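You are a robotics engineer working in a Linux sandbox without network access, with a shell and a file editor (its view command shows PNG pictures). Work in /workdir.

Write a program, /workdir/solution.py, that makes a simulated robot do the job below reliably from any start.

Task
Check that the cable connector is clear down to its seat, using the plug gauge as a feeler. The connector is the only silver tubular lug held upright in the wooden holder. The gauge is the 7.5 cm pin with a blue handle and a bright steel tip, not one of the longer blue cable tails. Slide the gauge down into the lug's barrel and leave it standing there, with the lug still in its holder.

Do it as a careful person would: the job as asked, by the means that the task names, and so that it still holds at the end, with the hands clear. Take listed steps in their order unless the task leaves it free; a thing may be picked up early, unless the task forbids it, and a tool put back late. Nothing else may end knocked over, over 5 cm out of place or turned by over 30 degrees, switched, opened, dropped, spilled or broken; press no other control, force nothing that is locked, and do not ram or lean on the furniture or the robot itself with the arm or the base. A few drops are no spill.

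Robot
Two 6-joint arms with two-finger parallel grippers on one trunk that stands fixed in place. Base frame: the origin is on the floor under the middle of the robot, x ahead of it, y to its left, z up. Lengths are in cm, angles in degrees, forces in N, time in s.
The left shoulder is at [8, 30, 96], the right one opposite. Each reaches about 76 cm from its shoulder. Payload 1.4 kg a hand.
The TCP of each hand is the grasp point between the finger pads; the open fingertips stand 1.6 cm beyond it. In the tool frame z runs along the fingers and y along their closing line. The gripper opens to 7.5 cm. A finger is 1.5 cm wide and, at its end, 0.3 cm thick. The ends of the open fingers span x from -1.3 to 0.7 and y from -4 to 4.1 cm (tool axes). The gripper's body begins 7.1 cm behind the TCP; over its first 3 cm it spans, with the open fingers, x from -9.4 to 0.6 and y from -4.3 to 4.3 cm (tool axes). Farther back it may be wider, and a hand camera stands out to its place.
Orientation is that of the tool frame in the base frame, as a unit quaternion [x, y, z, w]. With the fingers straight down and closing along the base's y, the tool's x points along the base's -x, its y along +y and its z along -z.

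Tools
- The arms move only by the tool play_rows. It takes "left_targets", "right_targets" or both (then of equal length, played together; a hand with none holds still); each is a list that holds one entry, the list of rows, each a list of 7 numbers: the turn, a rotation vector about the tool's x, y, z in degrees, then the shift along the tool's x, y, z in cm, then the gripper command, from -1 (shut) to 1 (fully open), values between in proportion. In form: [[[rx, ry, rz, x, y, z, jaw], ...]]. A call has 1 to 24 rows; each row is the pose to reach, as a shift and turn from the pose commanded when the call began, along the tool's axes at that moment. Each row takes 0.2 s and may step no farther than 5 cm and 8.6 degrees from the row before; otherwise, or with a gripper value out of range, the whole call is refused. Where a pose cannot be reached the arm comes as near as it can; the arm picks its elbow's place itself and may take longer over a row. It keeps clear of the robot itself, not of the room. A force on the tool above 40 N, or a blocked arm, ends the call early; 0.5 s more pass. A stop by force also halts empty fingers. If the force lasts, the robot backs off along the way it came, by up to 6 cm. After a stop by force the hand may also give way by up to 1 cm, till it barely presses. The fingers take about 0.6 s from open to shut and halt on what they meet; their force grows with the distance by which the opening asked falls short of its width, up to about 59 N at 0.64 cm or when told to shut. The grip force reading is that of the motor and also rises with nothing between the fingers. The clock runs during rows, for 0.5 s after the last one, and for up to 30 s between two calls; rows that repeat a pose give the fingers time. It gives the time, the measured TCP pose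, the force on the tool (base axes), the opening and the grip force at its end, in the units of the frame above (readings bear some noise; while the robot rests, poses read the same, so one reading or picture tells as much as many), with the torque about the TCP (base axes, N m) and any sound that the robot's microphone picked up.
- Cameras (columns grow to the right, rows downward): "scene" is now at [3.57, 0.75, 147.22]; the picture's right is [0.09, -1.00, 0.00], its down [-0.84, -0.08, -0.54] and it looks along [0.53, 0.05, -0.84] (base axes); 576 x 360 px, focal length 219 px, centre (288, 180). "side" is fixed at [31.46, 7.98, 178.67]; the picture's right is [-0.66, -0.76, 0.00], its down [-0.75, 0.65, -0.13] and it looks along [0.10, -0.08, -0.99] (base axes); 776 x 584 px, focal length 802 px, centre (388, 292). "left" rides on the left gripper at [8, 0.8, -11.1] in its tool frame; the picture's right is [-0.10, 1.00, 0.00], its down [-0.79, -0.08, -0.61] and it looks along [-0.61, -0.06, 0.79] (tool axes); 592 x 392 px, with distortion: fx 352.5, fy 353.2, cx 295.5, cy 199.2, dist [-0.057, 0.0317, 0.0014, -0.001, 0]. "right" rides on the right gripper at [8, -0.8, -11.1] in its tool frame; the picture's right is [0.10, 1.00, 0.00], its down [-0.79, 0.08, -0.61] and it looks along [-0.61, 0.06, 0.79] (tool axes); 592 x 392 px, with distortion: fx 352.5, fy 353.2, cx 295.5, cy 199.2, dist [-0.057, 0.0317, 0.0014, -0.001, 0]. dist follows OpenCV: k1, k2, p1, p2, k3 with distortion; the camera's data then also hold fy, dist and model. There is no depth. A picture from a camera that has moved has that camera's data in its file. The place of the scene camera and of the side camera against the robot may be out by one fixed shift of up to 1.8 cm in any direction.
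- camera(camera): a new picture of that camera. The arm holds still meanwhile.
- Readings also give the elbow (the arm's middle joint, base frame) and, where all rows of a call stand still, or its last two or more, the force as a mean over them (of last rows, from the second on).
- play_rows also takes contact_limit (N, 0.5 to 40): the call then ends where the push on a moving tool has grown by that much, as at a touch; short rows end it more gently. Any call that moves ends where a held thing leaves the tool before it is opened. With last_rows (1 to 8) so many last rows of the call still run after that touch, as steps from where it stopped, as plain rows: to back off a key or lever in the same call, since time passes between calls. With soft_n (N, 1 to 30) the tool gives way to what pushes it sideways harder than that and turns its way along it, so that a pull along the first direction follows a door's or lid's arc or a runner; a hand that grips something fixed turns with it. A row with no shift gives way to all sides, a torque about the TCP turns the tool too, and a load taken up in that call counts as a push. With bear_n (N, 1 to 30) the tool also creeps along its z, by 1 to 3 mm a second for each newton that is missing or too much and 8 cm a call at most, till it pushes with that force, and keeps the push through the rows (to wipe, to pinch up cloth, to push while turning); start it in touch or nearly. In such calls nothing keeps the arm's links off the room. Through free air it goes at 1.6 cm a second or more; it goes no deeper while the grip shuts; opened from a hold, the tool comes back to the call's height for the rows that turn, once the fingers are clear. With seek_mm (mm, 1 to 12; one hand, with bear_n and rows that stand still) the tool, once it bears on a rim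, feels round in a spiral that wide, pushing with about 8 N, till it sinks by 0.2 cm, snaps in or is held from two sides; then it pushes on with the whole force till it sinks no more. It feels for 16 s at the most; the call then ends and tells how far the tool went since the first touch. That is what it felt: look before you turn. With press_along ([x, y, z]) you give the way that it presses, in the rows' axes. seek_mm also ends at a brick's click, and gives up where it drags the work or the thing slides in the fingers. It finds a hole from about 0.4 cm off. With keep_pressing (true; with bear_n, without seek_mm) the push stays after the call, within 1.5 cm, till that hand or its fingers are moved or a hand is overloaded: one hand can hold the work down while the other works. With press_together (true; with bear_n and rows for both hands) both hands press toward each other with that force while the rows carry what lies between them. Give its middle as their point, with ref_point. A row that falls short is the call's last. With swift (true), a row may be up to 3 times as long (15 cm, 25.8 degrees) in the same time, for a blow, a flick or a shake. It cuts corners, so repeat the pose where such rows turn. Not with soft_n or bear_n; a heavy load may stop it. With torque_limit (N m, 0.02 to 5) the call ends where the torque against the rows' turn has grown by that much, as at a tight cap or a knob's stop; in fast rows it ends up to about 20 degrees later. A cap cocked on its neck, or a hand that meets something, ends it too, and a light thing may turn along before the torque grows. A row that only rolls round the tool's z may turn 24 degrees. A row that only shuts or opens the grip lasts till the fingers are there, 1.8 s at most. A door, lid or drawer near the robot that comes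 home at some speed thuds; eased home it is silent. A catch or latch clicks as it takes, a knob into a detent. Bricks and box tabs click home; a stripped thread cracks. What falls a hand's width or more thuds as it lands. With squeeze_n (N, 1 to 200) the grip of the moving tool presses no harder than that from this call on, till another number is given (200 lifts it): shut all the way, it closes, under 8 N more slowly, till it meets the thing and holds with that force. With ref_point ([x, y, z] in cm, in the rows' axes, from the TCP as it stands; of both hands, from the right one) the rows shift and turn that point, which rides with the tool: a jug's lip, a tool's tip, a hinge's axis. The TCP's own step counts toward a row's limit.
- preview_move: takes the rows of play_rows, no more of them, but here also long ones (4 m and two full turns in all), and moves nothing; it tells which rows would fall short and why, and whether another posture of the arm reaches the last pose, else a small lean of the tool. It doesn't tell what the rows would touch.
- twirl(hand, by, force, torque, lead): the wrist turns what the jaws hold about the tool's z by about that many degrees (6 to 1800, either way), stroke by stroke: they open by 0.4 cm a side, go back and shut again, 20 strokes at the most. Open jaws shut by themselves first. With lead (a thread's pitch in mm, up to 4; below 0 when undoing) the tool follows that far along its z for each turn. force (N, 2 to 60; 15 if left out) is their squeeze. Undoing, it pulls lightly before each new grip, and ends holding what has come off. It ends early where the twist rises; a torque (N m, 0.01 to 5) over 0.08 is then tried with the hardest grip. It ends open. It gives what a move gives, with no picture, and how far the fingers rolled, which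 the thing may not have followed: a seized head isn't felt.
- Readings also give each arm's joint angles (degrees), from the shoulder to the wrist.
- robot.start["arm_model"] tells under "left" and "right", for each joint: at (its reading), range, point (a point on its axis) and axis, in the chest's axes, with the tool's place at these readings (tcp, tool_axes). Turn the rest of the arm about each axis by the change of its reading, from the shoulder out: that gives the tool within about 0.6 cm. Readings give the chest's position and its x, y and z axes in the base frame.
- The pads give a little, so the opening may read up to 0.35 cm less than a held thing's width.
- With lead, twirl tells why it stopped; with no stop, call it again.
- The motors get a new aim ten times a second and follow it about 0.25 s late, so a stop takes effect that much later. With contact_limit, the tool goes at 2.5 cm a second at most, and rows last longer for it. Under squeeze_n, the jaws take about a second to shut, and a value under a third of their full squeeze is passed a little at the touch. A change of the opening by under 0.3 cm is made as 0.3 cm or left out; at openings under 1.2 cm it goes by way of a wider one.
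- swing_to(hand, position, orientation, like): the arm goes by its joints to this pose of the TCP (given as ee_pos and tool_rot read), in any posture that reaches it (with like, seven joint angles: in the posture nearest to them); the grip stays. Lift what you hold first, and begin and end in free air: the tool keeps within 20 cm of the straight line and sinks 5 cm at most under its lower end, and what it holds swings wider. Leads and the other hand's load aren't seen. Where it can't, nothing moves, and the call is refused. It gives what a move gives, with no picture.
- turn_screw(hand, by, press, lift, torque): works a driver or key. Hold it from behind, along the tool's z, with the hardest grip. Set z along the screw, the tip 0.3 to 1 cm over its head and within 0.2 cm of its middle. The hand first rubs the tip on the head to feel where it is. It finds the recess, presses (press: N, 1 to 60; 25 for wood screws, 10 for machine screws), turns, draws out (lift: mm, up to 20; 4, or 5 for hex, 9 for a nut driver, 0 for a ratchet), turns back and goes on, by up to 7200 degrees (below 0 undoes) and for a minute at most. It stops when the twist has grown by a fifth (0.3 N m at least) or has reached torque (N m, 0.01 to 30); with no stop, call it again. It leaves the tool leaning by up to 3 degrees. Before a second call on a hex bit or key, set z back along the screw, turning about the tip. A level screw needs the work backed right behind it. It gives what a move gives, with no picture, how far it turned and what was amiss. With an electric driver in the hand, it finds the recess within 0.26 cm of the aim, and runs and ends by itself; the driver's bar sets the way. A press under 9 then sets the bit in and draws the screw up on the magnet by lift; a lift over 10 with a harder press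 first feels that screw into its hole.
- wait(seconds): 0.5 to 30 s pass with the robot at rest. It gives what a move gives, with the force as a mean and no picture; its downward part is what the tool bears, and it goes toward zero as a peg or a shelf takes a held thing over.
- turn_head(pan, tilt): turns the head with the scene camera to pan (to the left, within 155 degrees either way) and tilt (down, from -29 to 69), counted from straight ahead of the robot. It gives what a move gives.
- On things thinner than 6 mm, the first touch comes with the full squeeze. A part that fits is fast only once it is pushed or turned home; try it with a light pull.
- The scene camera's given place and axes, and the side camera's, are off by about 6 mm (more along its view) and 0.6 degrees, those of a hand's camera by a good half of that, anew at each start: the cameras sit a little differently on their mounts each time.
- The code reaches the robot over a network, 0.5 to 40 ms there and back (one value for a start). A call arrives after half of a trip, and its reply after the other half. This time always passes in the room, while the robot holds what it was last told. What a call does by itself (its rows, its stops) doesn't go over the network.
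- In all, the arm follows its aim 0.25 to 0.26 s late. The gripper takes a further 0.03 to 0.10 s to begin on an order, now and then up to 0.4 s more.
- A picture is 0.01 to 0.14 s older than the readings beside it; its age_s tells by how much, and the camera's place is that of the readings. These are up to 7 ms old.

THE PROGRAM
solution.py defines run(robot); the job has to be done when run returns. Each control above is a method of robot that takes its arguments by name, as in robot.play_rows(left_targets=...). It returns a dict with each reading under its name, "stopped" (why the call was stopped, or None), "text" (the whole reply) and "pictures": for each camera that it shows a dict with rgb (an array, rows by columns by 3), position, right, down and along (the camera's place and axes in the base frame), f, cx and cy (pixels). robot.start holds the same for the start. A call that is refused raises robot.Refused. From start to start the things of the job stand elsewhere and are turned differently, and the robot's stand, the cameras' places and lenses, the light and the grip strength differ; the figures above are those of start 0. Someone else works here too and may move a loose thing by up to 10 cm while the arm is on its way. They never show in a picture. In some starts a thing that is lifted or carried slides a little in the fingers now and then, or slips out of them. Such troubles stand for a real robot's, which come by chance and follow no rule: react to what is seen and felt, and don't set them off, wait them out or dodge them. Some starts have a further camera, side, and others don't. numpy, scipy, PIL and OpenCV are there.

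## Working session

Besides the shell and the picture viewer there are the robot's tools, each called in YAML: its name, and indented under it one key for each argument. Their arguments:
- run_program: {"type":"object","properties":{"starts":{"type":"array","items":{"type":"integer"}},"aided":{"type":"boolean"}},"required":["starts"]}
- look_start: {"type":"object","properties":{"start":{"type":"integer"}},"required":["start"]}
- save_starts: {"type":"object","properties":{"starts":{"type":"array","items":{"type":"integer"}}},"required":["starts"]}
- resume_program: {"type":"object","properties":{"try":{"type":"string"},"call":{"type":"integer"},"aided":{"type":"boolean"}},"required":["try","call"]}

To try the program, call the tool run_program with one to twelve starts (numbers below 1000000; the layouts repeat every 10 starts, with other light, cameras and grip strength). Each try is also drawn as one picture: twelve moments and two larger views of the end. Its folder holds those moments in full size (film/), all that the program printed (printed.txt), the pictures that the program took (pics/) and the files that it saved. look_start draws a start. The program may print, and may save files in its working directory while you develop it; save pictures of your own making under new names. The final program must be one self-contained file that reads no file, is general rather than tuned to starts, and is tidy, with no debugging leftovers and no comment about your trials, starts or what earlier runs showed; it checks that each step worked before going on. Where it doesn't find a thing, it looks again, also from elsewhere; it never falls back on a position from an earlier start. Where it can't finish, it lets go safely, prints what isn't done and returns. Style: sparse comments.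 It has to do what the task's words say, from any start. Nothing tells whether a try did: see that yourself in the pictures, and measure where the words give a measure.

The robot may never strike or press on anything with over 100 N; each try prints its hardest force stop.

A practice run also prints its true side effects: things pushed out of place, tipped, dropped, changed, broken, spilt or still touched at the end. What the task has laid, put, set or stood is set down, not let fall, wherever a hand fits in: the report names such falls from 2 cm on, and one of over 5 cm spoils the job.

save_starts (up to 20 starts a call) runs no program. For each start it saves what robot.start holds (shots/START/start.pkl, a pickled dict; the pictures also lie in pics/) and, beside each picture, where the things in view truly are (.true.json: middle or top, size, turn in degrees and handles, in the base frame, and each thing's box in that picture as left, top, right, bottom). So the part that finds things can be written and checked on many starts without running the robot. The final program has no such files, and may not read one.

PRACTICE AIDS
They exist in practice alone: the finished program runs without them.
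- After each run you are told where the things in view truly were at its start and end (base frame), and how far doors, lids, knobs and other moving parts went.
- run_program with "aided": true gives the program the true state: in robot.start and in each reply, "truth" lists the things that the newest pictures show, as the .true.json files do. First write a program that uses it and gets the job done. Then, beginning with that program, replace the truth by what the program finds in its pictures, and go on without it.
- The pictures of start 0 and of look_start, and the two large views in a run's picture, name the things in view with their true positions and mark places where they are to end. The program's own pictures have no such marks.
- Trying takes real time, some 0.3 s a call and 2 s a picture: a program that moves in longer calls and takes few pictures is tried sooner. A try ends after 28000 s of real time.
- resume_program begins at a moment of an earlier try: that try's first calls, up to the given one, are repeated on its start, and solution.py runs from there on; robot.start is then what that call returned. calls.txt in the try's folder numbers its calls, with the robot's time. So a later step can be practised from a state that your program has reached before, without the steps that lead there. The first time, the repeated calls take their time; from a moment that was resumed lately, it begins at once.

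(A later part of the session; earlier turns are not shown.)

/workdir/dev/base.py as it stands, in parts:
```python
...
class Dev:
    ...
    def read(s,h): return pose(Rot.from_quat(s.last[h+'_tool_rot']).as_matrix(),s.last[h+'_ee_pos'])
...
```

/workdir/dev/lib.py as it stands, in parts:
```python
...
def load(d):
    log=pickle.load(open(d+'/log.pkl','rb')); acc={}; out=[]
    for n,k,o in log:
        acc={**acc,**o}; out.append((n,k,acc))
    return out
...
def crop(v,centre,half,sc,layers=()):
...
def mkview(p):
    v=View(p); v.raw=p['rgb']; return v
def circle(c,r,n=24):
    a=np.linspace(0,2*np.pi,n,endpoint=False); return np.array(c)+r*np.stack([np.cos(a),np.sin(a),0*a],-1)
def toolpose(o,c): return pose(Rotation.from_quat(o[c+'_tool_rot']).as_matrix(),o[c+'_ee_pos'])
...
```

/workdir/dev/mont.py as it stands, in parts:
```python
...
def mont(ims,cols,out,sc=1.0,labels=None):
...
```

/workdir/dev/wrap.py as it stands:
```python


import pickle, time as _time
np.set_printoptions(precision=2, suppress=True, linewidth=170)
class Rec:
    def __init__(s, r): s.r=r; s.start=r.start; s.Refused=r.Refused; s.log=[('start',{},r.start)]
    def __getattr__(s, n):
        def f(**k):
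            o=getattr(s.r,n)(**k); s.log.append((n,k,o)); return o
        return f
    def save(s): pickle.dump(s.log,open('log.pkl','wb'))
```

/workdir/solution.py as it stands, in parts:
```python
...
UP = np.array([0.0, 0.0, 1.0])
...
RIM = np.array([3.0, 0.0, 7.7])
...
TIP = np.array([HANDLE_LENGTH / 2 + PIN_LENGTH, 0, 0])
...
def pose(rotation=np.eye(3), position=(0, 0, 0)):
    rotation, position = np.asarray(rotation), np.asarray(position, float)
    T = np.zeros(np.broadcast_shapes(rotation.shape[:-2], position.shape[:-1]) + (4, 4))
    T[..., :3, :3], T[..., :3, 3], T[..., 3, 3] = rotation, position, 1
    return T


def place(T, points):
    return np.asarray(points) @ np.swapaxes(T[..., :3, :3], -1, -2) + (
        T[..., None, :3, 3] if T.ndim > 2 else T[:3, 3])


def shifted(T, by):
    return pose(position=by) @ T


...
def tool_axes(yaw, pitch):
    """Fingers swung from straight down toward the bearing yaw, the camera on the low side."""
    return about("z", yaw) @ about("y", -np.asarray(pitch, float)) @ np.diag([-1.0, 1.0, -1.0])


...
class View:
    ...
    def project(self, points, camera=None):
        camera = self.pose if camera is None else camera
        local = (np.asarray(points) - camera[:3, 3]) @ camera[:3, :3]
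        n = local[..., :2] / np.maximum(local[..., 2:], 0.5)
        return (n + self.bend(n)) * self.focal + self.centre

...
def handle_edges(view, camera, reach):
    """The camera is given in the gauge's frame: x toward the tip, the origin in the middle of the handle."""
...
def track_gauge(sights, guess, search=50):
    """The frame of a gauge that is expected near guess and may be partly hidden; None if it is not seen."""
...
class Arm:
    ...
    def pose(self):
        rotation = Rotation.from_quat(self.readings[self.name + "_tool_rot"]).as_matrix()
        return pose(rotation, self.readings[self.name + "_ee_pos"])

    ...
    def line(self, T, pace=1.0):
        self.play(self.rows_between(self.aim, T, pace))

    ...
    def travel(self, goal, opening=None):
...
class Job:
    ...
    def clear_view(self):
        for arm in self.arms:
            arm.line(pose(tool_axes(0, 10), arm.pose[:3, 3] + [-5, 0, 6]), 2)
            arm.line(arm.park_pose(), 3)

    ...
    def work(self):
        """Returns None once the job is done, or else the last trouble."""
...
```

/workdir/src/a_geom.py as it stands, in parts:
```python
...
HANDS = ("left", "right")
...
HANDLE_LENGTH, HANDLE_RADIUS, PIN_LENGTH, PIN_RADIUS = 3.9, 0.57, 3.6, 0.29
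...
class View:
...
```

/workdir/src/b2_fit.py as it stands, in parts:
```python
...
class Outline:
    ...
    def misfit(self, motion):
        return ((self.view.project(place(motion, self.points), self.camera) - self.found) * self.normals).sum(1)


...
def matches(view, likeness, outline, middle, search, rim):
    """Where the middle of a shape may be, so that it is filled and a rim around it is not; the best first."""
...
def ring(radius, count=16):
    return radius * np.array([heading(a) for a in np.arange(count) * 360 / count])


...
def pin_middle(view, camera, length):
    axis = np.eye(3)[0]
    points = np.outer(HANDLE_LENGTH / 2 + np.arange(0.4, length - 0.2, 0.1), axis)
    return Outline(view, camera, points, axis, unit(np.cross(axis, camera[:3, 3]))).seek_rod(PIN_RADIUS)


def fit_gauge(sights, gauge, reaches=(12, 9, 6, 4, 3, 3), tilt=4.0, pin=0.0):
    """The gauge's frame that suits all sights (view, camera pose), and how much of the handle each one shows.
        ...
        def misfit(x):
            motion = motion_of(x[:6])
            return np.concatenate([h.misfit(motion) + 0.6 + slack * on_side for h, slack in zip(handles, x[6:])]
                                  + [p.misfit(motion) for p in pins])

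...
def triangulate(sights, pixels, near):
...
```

```bash
cd /workdir; mkdir -p data; cat > dev/harvest.py <<'E'
"""replays runs with their own solution.py and keeps the inputs of track_gauge"""
import sys,pickle,glob,os,numpy as np
class Stop(Exception): pass
class Replay:
    class Refused(Exception): pass
    def __init__(s,d):
        s.log=pickle.load(open(d+'/log.pkl','rb')); s.start=s.log[0][2]; s.i=0
    def __getattr__(s,n):
        def f(**k):
            s.i+=1
            if s.i>=len(s.log) or s.log[s.i][0]!=n: raise Stop(s.i,n)
            return s.log[s.i][2]
        return f
for d in sys.argv[1:]:
    out='/workdir/data/'+os.path.basename(d)+'.pkl'
    if os.path.exists(out): continue
    G={}; exec(open(d+'/solution.py').read(),G)
    V=G['View']; init=V.__init__
    def new(s,p): init(s,p); s.picture=p
    V.__init__=new
    rec=[]; tg=G['track_gauge']; r=Replay(d); job=G['Job'](r)
    def track(sights,guess,*a):
        g=tg(sights,guess,*a); arm=job.watch.arm.other if job.watch else None
        rec.append(dict(pics=[v.picture for v,c in sights],cams=[c for v,c in sights],guess=guess,got=g,call=r.i,holder=job.room.holder,tool=arm and arm.pose,held=bool(arm and arm.grasp is not None),rim=job.watch and job.watch.rim))
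        return g
    G['track_gauge']=track
    try: job.work()
    except Stop as e: print('stopped',d,e)
    pickle.dump(rec,open(out,'wb')); print(d,len(rec))
E
export OMP_NUM_THREADS=1; (python dev/harvest.py runs/009_* > /tmp/a.txt & python dev/harvest.py runs/010_* >/tmp/b.txt; wait); cat /tmp/a.txt /tmp/b.txt | tr '\n' ' '
cat > dev/t12.py <<'E'
exec(open('/workdir/dev/lib.py').read())
ims=[]
for a in sys.argv[1:]:
    name,ks=a.split(':'); R=pickle.load(open(f'/workdir/data/{name}.pkl','rb'))
    for k in map(int,ks.split(',')):
        r=R[k]; S=[(mkview(p),c) for p,c in zip(r['pics'],r['cams'])]; S.sort(key=lambda s:s[1][0,3])
        G=track_gauge(S,r['guess'])
        print(name,k,'guess',place(r['guess'],TIP)-RIM,'got',place(G,TIP)-RIM,np.degrees(G[:2,0]),[C[:3,3] for v,C in S])
        for v,C in S:
            e=handle_edges(v,np.linalg.inv(G)@C,3)
            ims.append(crop(v,v.project(RIM+3*UP+(place(G,TIP)-RIM)*[.5,.5,0],C),(45,85),3.6,[(v.project(place(G,e.points),C),(0,255,255)),(e.found[e.weight>.5],(0,255,0)),(v.project(place(G,[TIP,TIP*.7]),C),(0,0,255)),(v.project(circle(RIM,.8,8),C),(255,0,255))]))
mont(ims,4,'/workdir/dev/m1.png')
E
python dev/t12.py 010_start1040:0,1,2,4
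```

```text
runs/009_start30 6 runs/009_start31 4 runs/009_start32 6 runs/009_start33 12 runs/009_start34 4 runs/009_start35 5 runs/009_start36 6 runs/009_start37 8 runs/009_start38 13 runs/009_start39 5 runs/010_start1040 11 runs/010_start10939 4 runs/010_start123457 5 runs/010_start2151 6 runs/010_start3262 4 runs/010_start4373 4 runs/010_start5484 6 runs/010_start654325 6 runs/010_start6595 5 runs/010_start7606 9 runs/010_start8717 4 runs/010_start9828 4     track [0.85 0.65]
010_start1040 0 guess [ 5.23 -0.89  2.57] got [ 4.92 -0.25  1.46] [2.03 8.97] [array([-26.31,   3.94,  22.98]), array([-3.01, 24.99, 16.62])]
    track [0.84 0.37]
010_start1040 1 guess [ 0.06 -0.36  1.64] got [ 0.23 -1.76  2.43] [-1.02 -2.84] [array([-26.26,   4.28,  22.69]), array([-3.15, 24.29, 16.81])]
    track [0.79 0.67]
010_start1040 2 guess [-0.01 -0.09  1.61] got [-0.17  1.15 -0.21] [-0.75  2.32] [array([-26.58,   4.09,  22.68]), array([-3.13, 24.3 , 16.87])]
    track [0.82 0.58]
010_start1040 4 guess [ 0.08 -0.18  1.54] got [-0.23  0.13  1.69] [0.1  0.15] [array([-26.64,   4.33,  22.77]), array([-2.86, 24.31, 16.79])]
```

View /workdir/dev/m1.png

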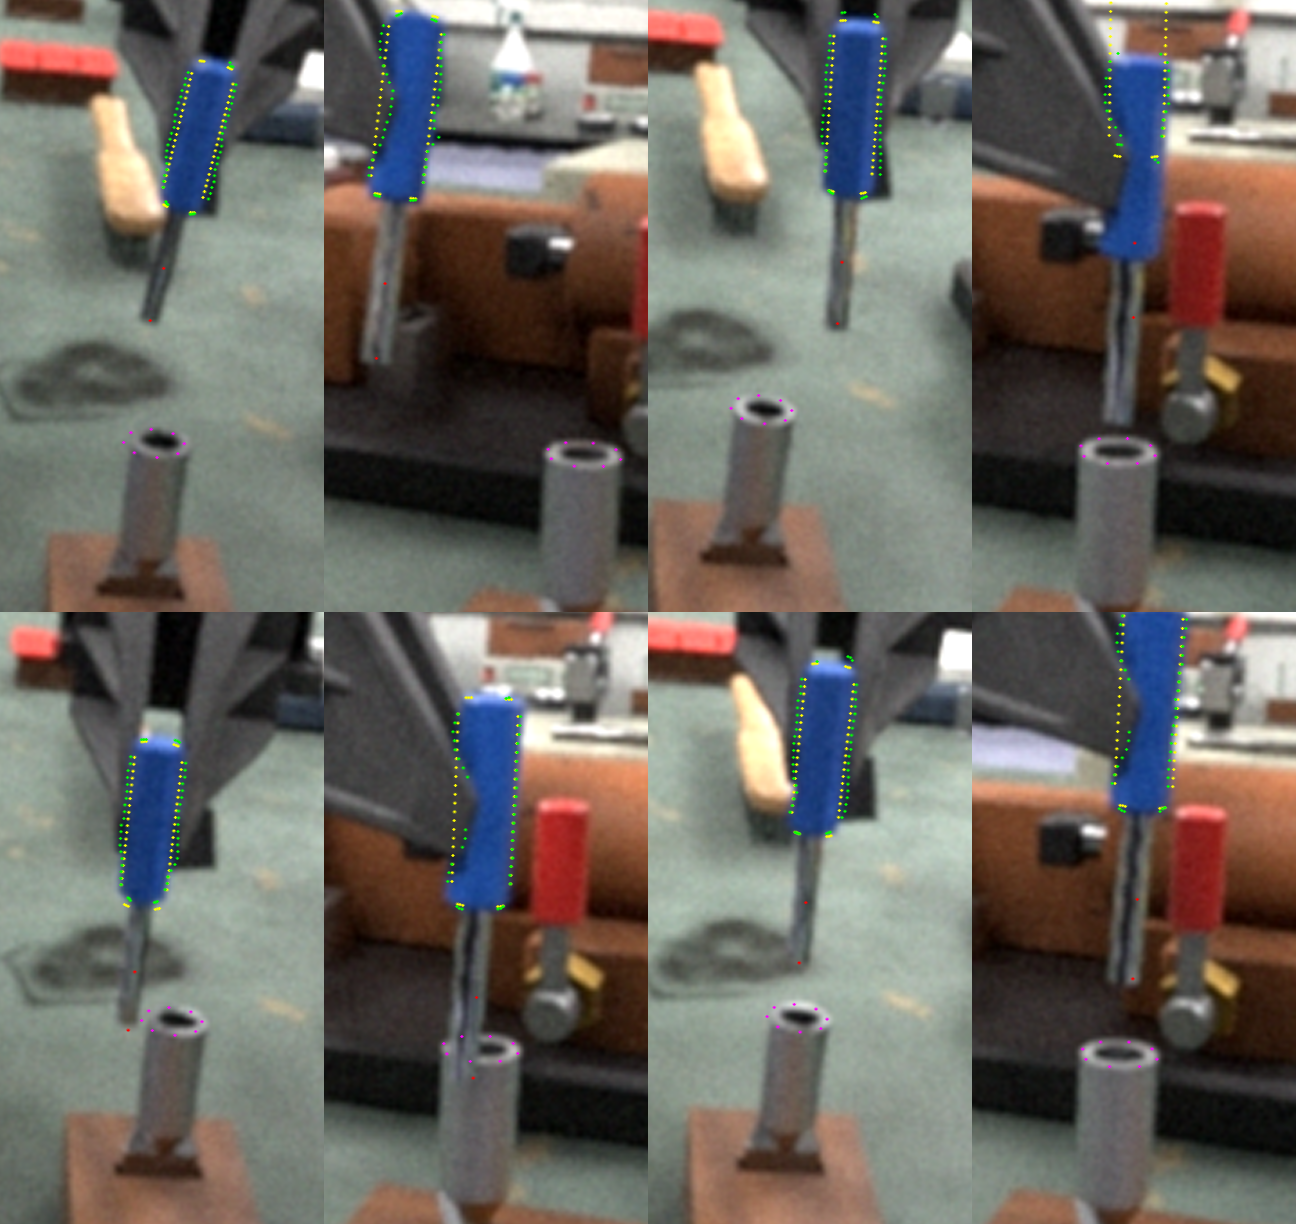

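```bash
cd /workdir; cat > dev/t13.py <<'E'
exec(open('/workdir/dev/lib.py').read())
R=pickle.load(open('/workdir/data/010_start1040.pkl','rb'))
r=R[1]; S=[(mkview(p),c) for p,c in zip(r['pics'],r['cams'])]; guess=r['guess']
ends = np.concatenate([ring(HANDLE_RADIUS) + s * HANDLE_LENGTH * UP for s in (-0.5, 0.5)])
outline, middle, pixels = place(guess, ends[:, ::-1]), guess[:3, 3], []
ims=[]
for view,camera in S:
    print(view.project(middle,camera),matches(view, view.blue / 0.12, view.project(outline, camera), view.project(middle, camera), 50, 5))
    ims+= [view.raw[::-1,::-1,::-1],np.dstack([np.uint8(np.clip(view.blue/0.12,0,1)*255)[::-1,::-1]]*3)]
mont(ims,2,'/workdir/dev/m1.png')
r=R[4]; S=[(mkview(p),c) for p,c in zip(r['pics'],r['cams'])]
G=track_gauge(S,r['guess'])
for v,C in S:
    o=pin_middle(v,np.linalg.inv(G)@C,3.6); print(C[:3,3],o.misfit(np.eye(4))[[0,-1]],o.scale[0],o.weight.mean())
E
python dev/t13.py
```

```text
[277.62 265.59] [[264 275]]
[293.1  248.22] [[293 232]]
    track [0.58 0.82]
[-2.86 24.31 16.79] [ 0.25 -0.25] 14.014482868497137 1.0
[-26.64   4.33  22.77] [-0.25  0.25] 11.298526456404835 1.0
```

View /workdir/dev/m1.png

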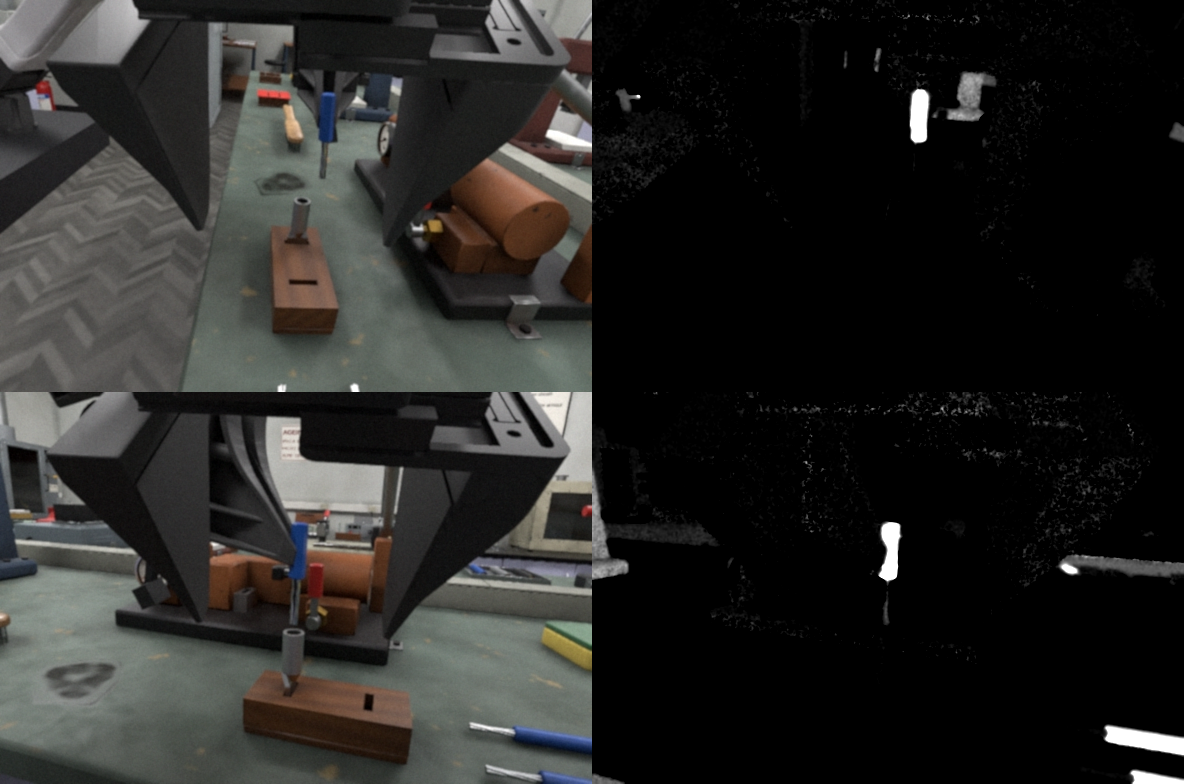

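```bash
cd /workdir; cat > dev/t14.py <<'E'
exec(open('/workdir/dev/lib.py').read())
R=pickle.load(open('/workdir/data/010_start1040.pkl','rb')); L=load('/workdir/runs/010_start1040')
for i in range(R[0]['call']-2,R[2]['call']+1):
    n,k,o=L[i]; print(i,n,list(k)[0] if n!='camera' else k['camera'],o['time_s'],o['left_ee_pos'],o['left_joint angles'],o['left_force'],o['left_grip_width'],o['pictures'][k['camera']].get('age_s') if n=='camera' else '')
E
python dev/t14.py
```

```text
65 camera right 77.7 [53.16, 2.48, 99.7] [14.2, 55.8, 0.0, 38.8, 66.5, 14.5, -71.5] [-9.9, 0.0, -1.6] 0.94 0.036
66 play_rows right_targets 80.5 [53.15, 2.47, 99.7] [14.3, 55.8, 0.0, 38.8, 66.5, 14.5, -71.5] [-9.9, -0.8, -2.3] 0.94 
67 camera right 80.5 [53.15, 2.47, 99.7] [14.3, 55.8, 0.0, 38.8, 66.5, 14.5, -71.5] [-9.9, -0.8, -2.3] 0.94 0.029
68 play_rows left_targets 82.3 [52.35, -2.32, 98.36] [19.5, 45.7, 0.0, 64.8, 26.8, 16.2, -53.7] [11.1, -0.7, -0.1] 0.94 
69 play_rows left_targets 83.0 [51.99, -2.1, 99.82] [19.6, 42.5, 0.0, 67.0, 26.4, 17.4, -54.8] [12.4, -0.7, 0.1] 0.94 
70 camera right 83.0 [51.99, -2.1, 99.82] [19.6, 42.5, 0.0, 67.0, 26.4, 17.4, -54.8] [12.4, -0.7, 0.1] 0.94 0.046
71 play_rows right_targets 85.8 [51.78, -2.03, 99.28] [19.6, 42.5, 0.0, 67.9, 26.4, 17.4, -54.8] [4.4, 0.1, -0.6] 0.94 
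72 camera right 85.8 [51.78, -2.03, 99.28] [19.6, 42.5, 0.0, 67.9, 26.4, 17.4, -54.8] [4.4, 0.1, -0.6] 0.94 0.045
73 play_rows left_targets 87.0 [50.35, -2.19, 98.69] [20.4, 40.2, 0.0, 72.6, 24.7, 18.0, -54.1] [4.1, -0.1, -0.8] 0.94 
74 play_rows left_targets 87.8 [50.22, -2.23, 98.53] [20.5, 40.0, 0.0, 73.2, 24.3, 18.0, -53.8] [8.2, -0.6, 0.6] 0.94 
75 camera right 87.8 [50.22, -2.23, 98.53] [20.5, 40.0, 0.0, 73.2, 24.3, 18.0, -53.8] [8.2, -0.6, 0.6] 0.94 0.044
76 play_rows right_targets 90.5 [50.21, -2.23, 98.52] [20.5, 40.0, 0.0, 73.2, 24.3, 18.0, -53.8] [6.7, -0.6, 0.3] 0.94 
77 camera right 90.5 [50.21, -2.23, 98.52] [20.5, 40.0, 0.0, 73.2, 24.3, 18.0, -53.8] [6.7, -0.6, 0.3] 0.94 0.046
```

```bash
cd /workdir; cat > dev/e6.py <<'E'
def run(robot):
    job=Job(robot); job.clear_view(); a=job.arms[0]
    T=pose(tool_axes(-70,60),(44,8,103)); a.travel(T); robot.wait(seconds=2)
    def trace(label):
        P=[];I=[];t=[]
        for i in range(9):
            r=robot.camera(camera='left'); P.append(r['left_ee_pos']); t.append(r['time_s']); I.append(r['pictures']['left']['rgb'].mean(-1)[20:170,150:450].astype(np.float32))
            _time.sleep(0.15 if i<7 else 1)
        w=cv2.createHanningWindow(I[0].shape[::-1],cv2.CV_32F)
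        print(label,'t',np.array(t)-t[0]); print('   read',np.linalg.norm(np.array(P)-P[-1],axis=1)); print('   px  ',np.array([np.linalg.norm(cv2.phaseCorrelate(I[-1].copy(),i.copy(),w)[0]) for i in I]),'off',np.array(P[-1])-a.aim[:3,3])
    for d,pace in (((0,0,1.5),1),((0,0,-1.5),1),((0,0,1.5),.4),((0,0,-1.5),.4),((0,-5,0),1),((0,5,0),.5),((1.5,0,0),1),((-1.5,0,0),.4)):
        a.line(shifted(a.aim,d),pace); trace((d,pace))
E
cat src/*.py dev/wrap.py dev/e6.py > solution.py
```

```text
(no output)
```

run_program:
  starts: [1040]
  aided: true

```text
start 1040: the program crashed; ended at 13 s after 8 calls; force stops 0; side effects: none; picture: runs/011_start1040/film.png
truly, at the start (base frame, cm): plug gauge middle [47.6, 13.1, 84.5], turned -152.0 degrees; first lug barrel top [52.0, -2.4, 88.7], turned -180.0 degrees; stripped tail middle [50.0, -22.4, 84.6], turned -90.0 degrees; stripped tail middle [55.0, -22.4, 84.6], turned -90.0 degrees; wire brush middle [55.0, 45.0, 86.0], turned -90.0 degrees; lug holder middle [52.0, -5.4, 85.5], turned -180.0 degrees; lug crimper pointer middle [68.0, 21.5, 91.5], turned to 0.0 degrees (shut 0.0, open 240.0); large aluminium cable lug middle [52.0, -2.4, 88.2], turned -180.0 degrees; sleeved joint middle [49.0, -65.0, 85.1], turned -90.0 degrees; sponge middle [77.0, -35.0, 85.6]; sleeved joint middle [55.0, -65.0, 85.1], turned -90.0 degrees; lug crimper release valve middle [64.4, -1.5, 91.4], turned to 90.0 degrees (shut 0.0, open 90.0); lug crimper pump lever middle [67.2, -8.5, 105.4], turned to -0.0 degrees (shut 0.0, open 32.0); lug top drawer middle [61.9, 55.0, 66.3], slid to 0.0 (shut 0.0, open 36.0); gland top drawer middle [61.9, 5.0, 66.3], slid to 0.0 (shut 0.0, open 36.0); lug crimper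 die middle [73.0, 4.8, 92.1], slid to 0.0 (shut 0.0, open 4.0)
truly, at the end (base frame, cm): plug gauge middle [47.6, 13.1, 84.5], turned -152.0 degrees; first lug barrel top [52.0, -2.4, 88.7], turned -180.0 degrees; large aluminium cable lug middle [52.0, -2.4, 88.2], turned -180.0 degrees; lug holder middle [52.0, -5.4, 85.5], turned -180.0 degrees; lug crimper release valve middle [64.4, -1.5, 91.4], turned to 90.0 degrees (shut 0.0, open 90.0); lug crimper pump lever middle [67.2, -8.5, 105.4], turned to -0.0 degrees (shut 0.0, open 32.0); lug crimper pointer middle [68.0, 21.5, 91.5], turned to 0.0 degrees (shut 0.0, open 240.0); lug crimper die middle [73.0, 4.8, 92.1], slid to 0.0 (shut 0.0, open 4.0); stripped tail middle [50.0, -22.4, 84.6], turned -90.0 degrees; sleeved joint middle [49.0, -65.0, 85.1], turned -90.0 degrees; stripped tail middle [55.0, -22.4, 84.6], turned -90.0 degrees; wire brush middle [55.0, 45.0, 86.0], turned -90.0 degrees; sleeved joint middle [55.0, -65.0, 85.1], turned -90.0 degrees; gland top drawer middle [61.9, 5.0, 66.3], slid to 0.0 (shut 0.0, open 36.0)
truly, parts that move: lug crimper pointer turns from 0 (shut) to 240 (open) degrees: 0 at the start, 0 to 0 on the way, 0 at the end; lug crimper release valve turns from 0 (shut) to 90 (open) degrees: 90 at the start, 90 to 90 on the way, 90 at the end; lug crimper pump lever turns from 0 (shut) to 32 (open) degrees: -0 at the start, -0 to -0 on the way, -0 at the end; lug top drawer slides from 0 (shut) to 360 (open) mm: 0 at the start, 0 to 0 on the way, 0 at the end; gland top drawer slides from 0 (shut) to 360 (open) mm: 0 at the start, 0 to 0 on the way, 0 at the end; lug crimper die slides from 0 (shut) to 40 (open) mm: 0 at the start, 0 to 0 on the way, 0 at the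 end
Traceback (most recent call last):
  File "solution.py", line 1239, in run
    a.line(shifted(a.aim,d),pace); trace((d,pace))
                                   ~~~~~^^^^^^^^^^
  File "solution.py", line 1234, in trace
    r=robot.camera(camera='left'); P.append(r['left_ee_pos']); t.append(r['time_s']); I.append(r['pictures']['left']['rgb'].mean(-1)[20:170,150:450].astype(np.float32))
                                            ~^^^^^^^^^^^^^^^
KeyError: 'left_ee_pos'
```

```bash
cd /workdir; sed -i "s/P.append(r\['left_ee_pos'\]); t.append(r\['time_s'\])/P.append(r['pictures']['left']['position']); t.append(r.get('time_s',0))/; s/,'off',np.array(P\[-1\])-a.aim\[:3,3\]//" dev/e6.py; cat src/*.py dev/wrap.py dev/e6.py > solution.py
```

```text
(no output)
```

run_program:
  starts: [1040]
  aided: true

```text
start 1040: the program ran to its end; ended at 49 s after 86 calls; force stops 0; side effects: none; picture: runs/012_start1040/film.png
truly, at the start (base frame, cm): plug gauge middle [47.6, 13.1, 84.5], turned -152.0 degrees; first lug barrel top [52.0, -2.4, 88.7], turned -180.0 degrees; stripped tail middle [50.0, -22.4, 84.6], turned -90.0 degrees; stripped tail middle [55.0, -22.4, 84.6], turned -90.0 degrees; wire brush middle [55.0, 45.0, 86.0], turned -90.0 degrees; lug holder middle [52.0, -5.4, 85.5], turned -180.0 degrees; lug crimper pointer middle [68.0, 21.5, 91.5], turned to 0.0 degrees (shut 0.0, open 240.0); large aluminium cable lug middle [52.0, -2.4, 88.2], turned -180.0 degrees; sleeved joint middle [49.0, -65.0, 85.1], turned -90.0 degrees; sponge middle [77.0, -35.0, 85.6]; sleeved joint middle [55.0, -65.0, 85.1], turned -90.0 degrees; lug crimper release valve middle [64.4, -1.5, 91.4], turned to 90.0 degrees (shut 0.0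, open 90.0); lug crimper pump lever middle [67.2, -8.5, 105.4], turned to -0.0 degrees (shut 0.0, open 32.0); lug top drawer middle [61.9, 55.0, 66.3], slid to 0.0 (shut 0.0, open 36.0); gland top drawer middle [61.9, 5.0, 66.3], slid to 0.0 (shut 0.0, open 36.0); lug crimper die middle [73.0, 4.8, 92.1], slid to 0.0 (shut 0.0, open 4.0)
truly, at the end (base frame, cm): plug gauge middle [47.6, 13.1, 84.5], turned -152.0 degrees; first lug barrel top [52.0, -2.4, 88.7], turned -180.0 degrees; large aluminium cable lug middle [52.0, -2.4, 88.2], turned -180.0 degrees; lug holder middle [52.0, -5.4, 85.5], turned -180.0 degrees; lug crimper release valve middle [64.4, -1.5, 91.4], turned to 90.0 degrees (shut 0.0, open 90.0); lug crimper pointer middle [68.0, 21.5, 91.5], turned to 0.0 degrees (shut 0.0, open 240.0); lug crimper pump lever middle [67.2, -8.5, 105.4], turned to -0.0 degrees (shut 0.0, open 32.0); lug crimper die middle [73.0, 4.8, 92.1], slid to 0.0 (shut 0.0, open 4.0); stripped tail middle [50.0, -22.4, 84.6], turned -90.0 degrees; sleeved joint middle [49.0, -65.0, 85.1], turned -90.0 degrees; stripped tail middle [55.0, -22.4, 84.6], turned -90.0 degrees; wire brush middle [55.0, 45.0, 86.0], turned -90.0 degrees; gland top drawer middle [61.9, 5.0, 66.3], slid to 0.0 (shut 0.0, open 36.0); sleeved joint middle [55.0, -65.0, 85.1], turned -90.0 degrees
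truly, parts that move: lug crimper pointer turns from 0 (shut) to 240 (open) degrees: 0 at the start, 0 to 0 on the way, 0 at the end; lug crimper release valve turns from 0 (shut) to 90 (open) degrees: 90 at the start, 90 to 90 on the way, 90 at the end; lug crimper pump lever turns from 0 (shut) to 32 (open) degrees: -0 at the start, -0 to -0 on the way, -0 at the end; lug top drawer slides from 0 (shut) to 360 (open) mm: 0 at the start, 0 to 0 on the way, 0 at the end; gland top drawer slides from 0 (shut) to 360 (open) mm: 0 at the start, 0 to 0 on the way, 0 at the end; lug crimper die slides from 0 (shut) to 40 (open) mm: 0 at the start, 0 to 0 on the way, 0 at the end
((0, 0, 1.5), 1) t [0 0 0 0 0 0 0 0 0]
   read [0.02 0.02 0.02 0.02 0.02 0.02 0.01 0.01 0.  ]
   px   [0.2  0.2  0.16 0.15 0.15 0.11 0.15 0.15 0.  ]
((0, 0, -1.5), 1) t [0 0 0 0 0 0 0 0 0]
   read [0.02 0.02 0.02 0.02 0.02 0.01 0.01 0.01 0.  ]
   px   [0.28 0.29 0.22 0.23 0.17 0.16 0.17 0.12 0.  ]
((0, 0, 1.5), 0.4) t [0 0 0 0 0 0 0 0 0]
   read [0.05 0.01 0.01 0.01 0.01 0.01 0.01 0.01 0.  ]
   px   [0.16 0.15 0.17 0.11 0.12 0.11 0.12 0.14 0.  ]
((0, 0, -1.5), 0.4) t [0 0 0 0 0 0 0 0 0]
   read [0.01 0.01 0.01 0.01 0.01 0.01 0.01 0.01 0.  ]
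   px   [0.21 0.22 0.2  0.21 0.12 0.11 0.15 0.11 0.  ]
((0, -5, 0), 1) t [0 0 0 0 0 0 0 0 0]
   read [0.02 0.02 0.02 0.02 0.02 0.02 0.01 0.01 0.  ]
   px   [0.24 0.2  0.23 0.2  0.18 0.13 0.16 0.1  0.  ]
((0, 5, 0), 0.5) t [0 0 0 0 0 0 0 0 0]
   read [0.01 0.01 0.01 0.01 0.01 0.01 0.01 0.   0.  ]
   px   [0.07 0.01 0.02 0.03 0.11 0.04 0.01 0.01 0.  ]
((1.5, 0, 0), 1) t [0 0 0 0 0 0 0 0 0]
   read [0.02 0.01 0.01 0.01 0.01 0.01 0.01 0.01 0.  ]
   px   [0.18 0.16 0.14 0.12 0.15 0.16 0.09 0.05 0.  ]
((-1.5, 0, 0), 0.4) t [0 0 0 0 0 0 0 0 0]
   read [0.01 0.   0.   0.   0.   0.   0.   0.   0.  ]
   px   [0.07 0.08 0.04 0.07 0.04 0.04 0.02 0.   0.  ]
```

```bash
cd /workdir; cat > dev/t15.py <<'E'
exec(open('/workdir/dev/lib.py').read())
first=[];later=[];cam=[]
for d in sorted(glob.glob('/workdir/runs/009_*')+glob.glob('/workdir/runs/010_*')):
    log=pickle.load(open(d+'/log.pkl','rb')); last={h:None for h in HANDS}; fresh={h:False for h in HANDS}; lastk={}
    for i,(n,k,o) in enumerate(log):
        if n=='camera' and k['camera'] in HANDS and fresh[k['camera']]:
            h=k['camera']; c=place(toolpose(lasto,h),(8,0.8 if h=='left' else -0.8,-11.1)); cam.append(np.linalg.norm(c-o['pictures'][h]['position']))
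        if 'left_ee_pos' not in o: continue
        lasto=o
        for h in HANDS:
            p=np.array(o[h+'_ee_pos']); q=np.array(o[h+'_joint angles'])
            if h+'_targets' in k: fresh[h]=True; lastk[h]=np.array(k[h+'_targets'][0])
            elif last[h] is not None and h in lastk:
                e=np.linalg.norm(p-last[h][0]); (first if fresh[h] else later).append(e)
                if e>0.25: print(d[-12:],i,h,fresh[h],p-last[h][0],q-last[h][1],'rows',len(lastk[h]),lastk[h][-1,:6],last[h][2],o[h+'_force'])
                fresh[h]=False
            last[h]=(p,q,o[h+'_force'])
for a in (first,later,cam): print(len(a),np.percentile(a,[50,80,90,95,99,100]))
E
python dev/t15.py | cut -c1-220 | tail -30
```

```text
/009_start39 63 right True [ 0.03 -0.03  0.26] [-0.1  0.1  0.  -0.8  0.5  0.   0. ] rows 9 [-27.52  -0.   -53.32  -7.36 -14.34   3.8 ] [-12.1, -0.6, -5.9] [-8.0, -0.2, -4.1]
10_start1040 71 left True [-0.21  0.07 -0.54] [0.  0.  0.  0.9 0.  0.  0. ] rows 1 [-0.75  0.77  1.91 -0.8  -0.23 -0.31] [12.4, -0.7, 0.1] [4.4, 0.1, -0.6]
0_start10939 60 right True [-0.24 -0.08 -0.22] [0.  0.2 0.  0.1 0.5 0.  0. ] rows 9 [-31.65   8.16 -51.04  -6.05 -14.34   1.81] [-12.3, -1.8, -6.0] [-10.2, -1.3, -4.3]
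0_start10939 87 right True [-0.19 -0.09 -0.19] [-0.1  0.2  0.   0.1  0.5  0.  -0.3] rows 9 [-31.65   8.16 -51.04  -6.05 -14.34   1.81] [-12.0, -0.8, -6.0] [-9.7, -0.7, -5.7]
366 [0.02 0.05 0.07 0.11 0.24 0.58]
1663 [0.   0.01 0.01 0.02 0.04 0.11]
341 [0.11 0.14 0.16 0.18 0.19 0.22]
```

```bash
cd /workdir; cat > dev/t16.py <<'E'
exec(open('/workdir/dev/lib.py').read())
note=lambda *a:None
rows=[]
for f in sorted(glob.glob('/workdir/data/0*.pkl')):
    for k,r in enumerate(pickle.load(open(f,'rb'))):
        S=[(View(p),c) for p,c in zip(r['pics'],r['cams'])]; guess=r['guess']
        ends = np.concatenate([ring(HANDLE_RADIUS) + s * HANDLE_LENGTH * UP for s in (-0.5, 0.5)])
        outline, middle, pixels = place(guess, ends[:, ::-1]), guess[:3, 3], []
        n=[]
        for view,camera in S:
            m=matches(view, view.blue / 0.12, view.project(outline, camera), view.project(middle, camera), 50, 5); pixels.append(m[0]); n.append(len(m))
        P=triangulate(S,pixels,middle); res=max(np.linalg.norm(v.project(P,c)-p) for (v,c),p in zip(S,pixels))
        g,sup=fit_gauge(S,pose(guess[:3,:3],P))
        rows.append((res,sup.min(),np.linalg.norm(r['got'][:3,3]-P),np.linalg.norm(r['got'][:3,3]-middle),max(n)))
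        if res>4 or sup.min()<0.45: print(f[-18:],k,np.array(rows[-1]))
print(np.percentile(rows,[0,5,50,90,95,99,100],axis=0))
E
python dev/t16.py
```

```text
ta/009_start33.pkl 2 [0.05 0.44 0.13 0.12 3.  ]
ta/009_start33.pkl 5 [0.65 0.44 0.06 0.09 2.  ]
ta/009_start36.pkl 2 [0.54 0.37 0.11 0.24 2.  ]
ta/009_start36.pkl 3 [0.08 0.4  0.16 0.07 1.  ]
ta/009_start36.pkl 4 [0.1  0.35 0.2  0.13 2.  ]
/010_start1040.pkl 1 [13.91  0.37  1.08  1.37  1.  ]
10_start123457.pkl 1 [0.3  0.42 0.12 0.14 2.  ]
/010_start4373.pkl 2 [0.06 0.43 0.14 0.14 3.  ]
/010_start7606.pkl 2 [0.85 0.44 0.17 0.34 1.  ]
/010_start7606.pkl 3 [1.27 0.45 0.1  0.22 1.  ]
/010_start7606.pkl 5 [1.32 0.42 0.09 0.07 1.  ]
/010_start7606.pkl 6 [1.03 0.43 0.4  0.18 1.  ]
/010_start8717.pkl 0 [0.21 0.44 0.19 0.66 2.  ]
/010_start8717.pkl 1 [0.1  0.4  0.17 0.28 2.  ]
[[ 0.    0.35  0.01  0.02  1.  ]
 [ 0.04  0.43  0.03  0.06  1.  ]
 [ 0.47  0.59  0.09  0.22  1.  ]
 [ 1.28  0.84  0.16  1.13  3.  ]
 [ 1.4   0.87  0.18  1.39  3.  ]
 [ 1.86  0.9   0.34  1.8   3.  ]
 [13.91  0.92  1.08  2.02  3.  ]]
```

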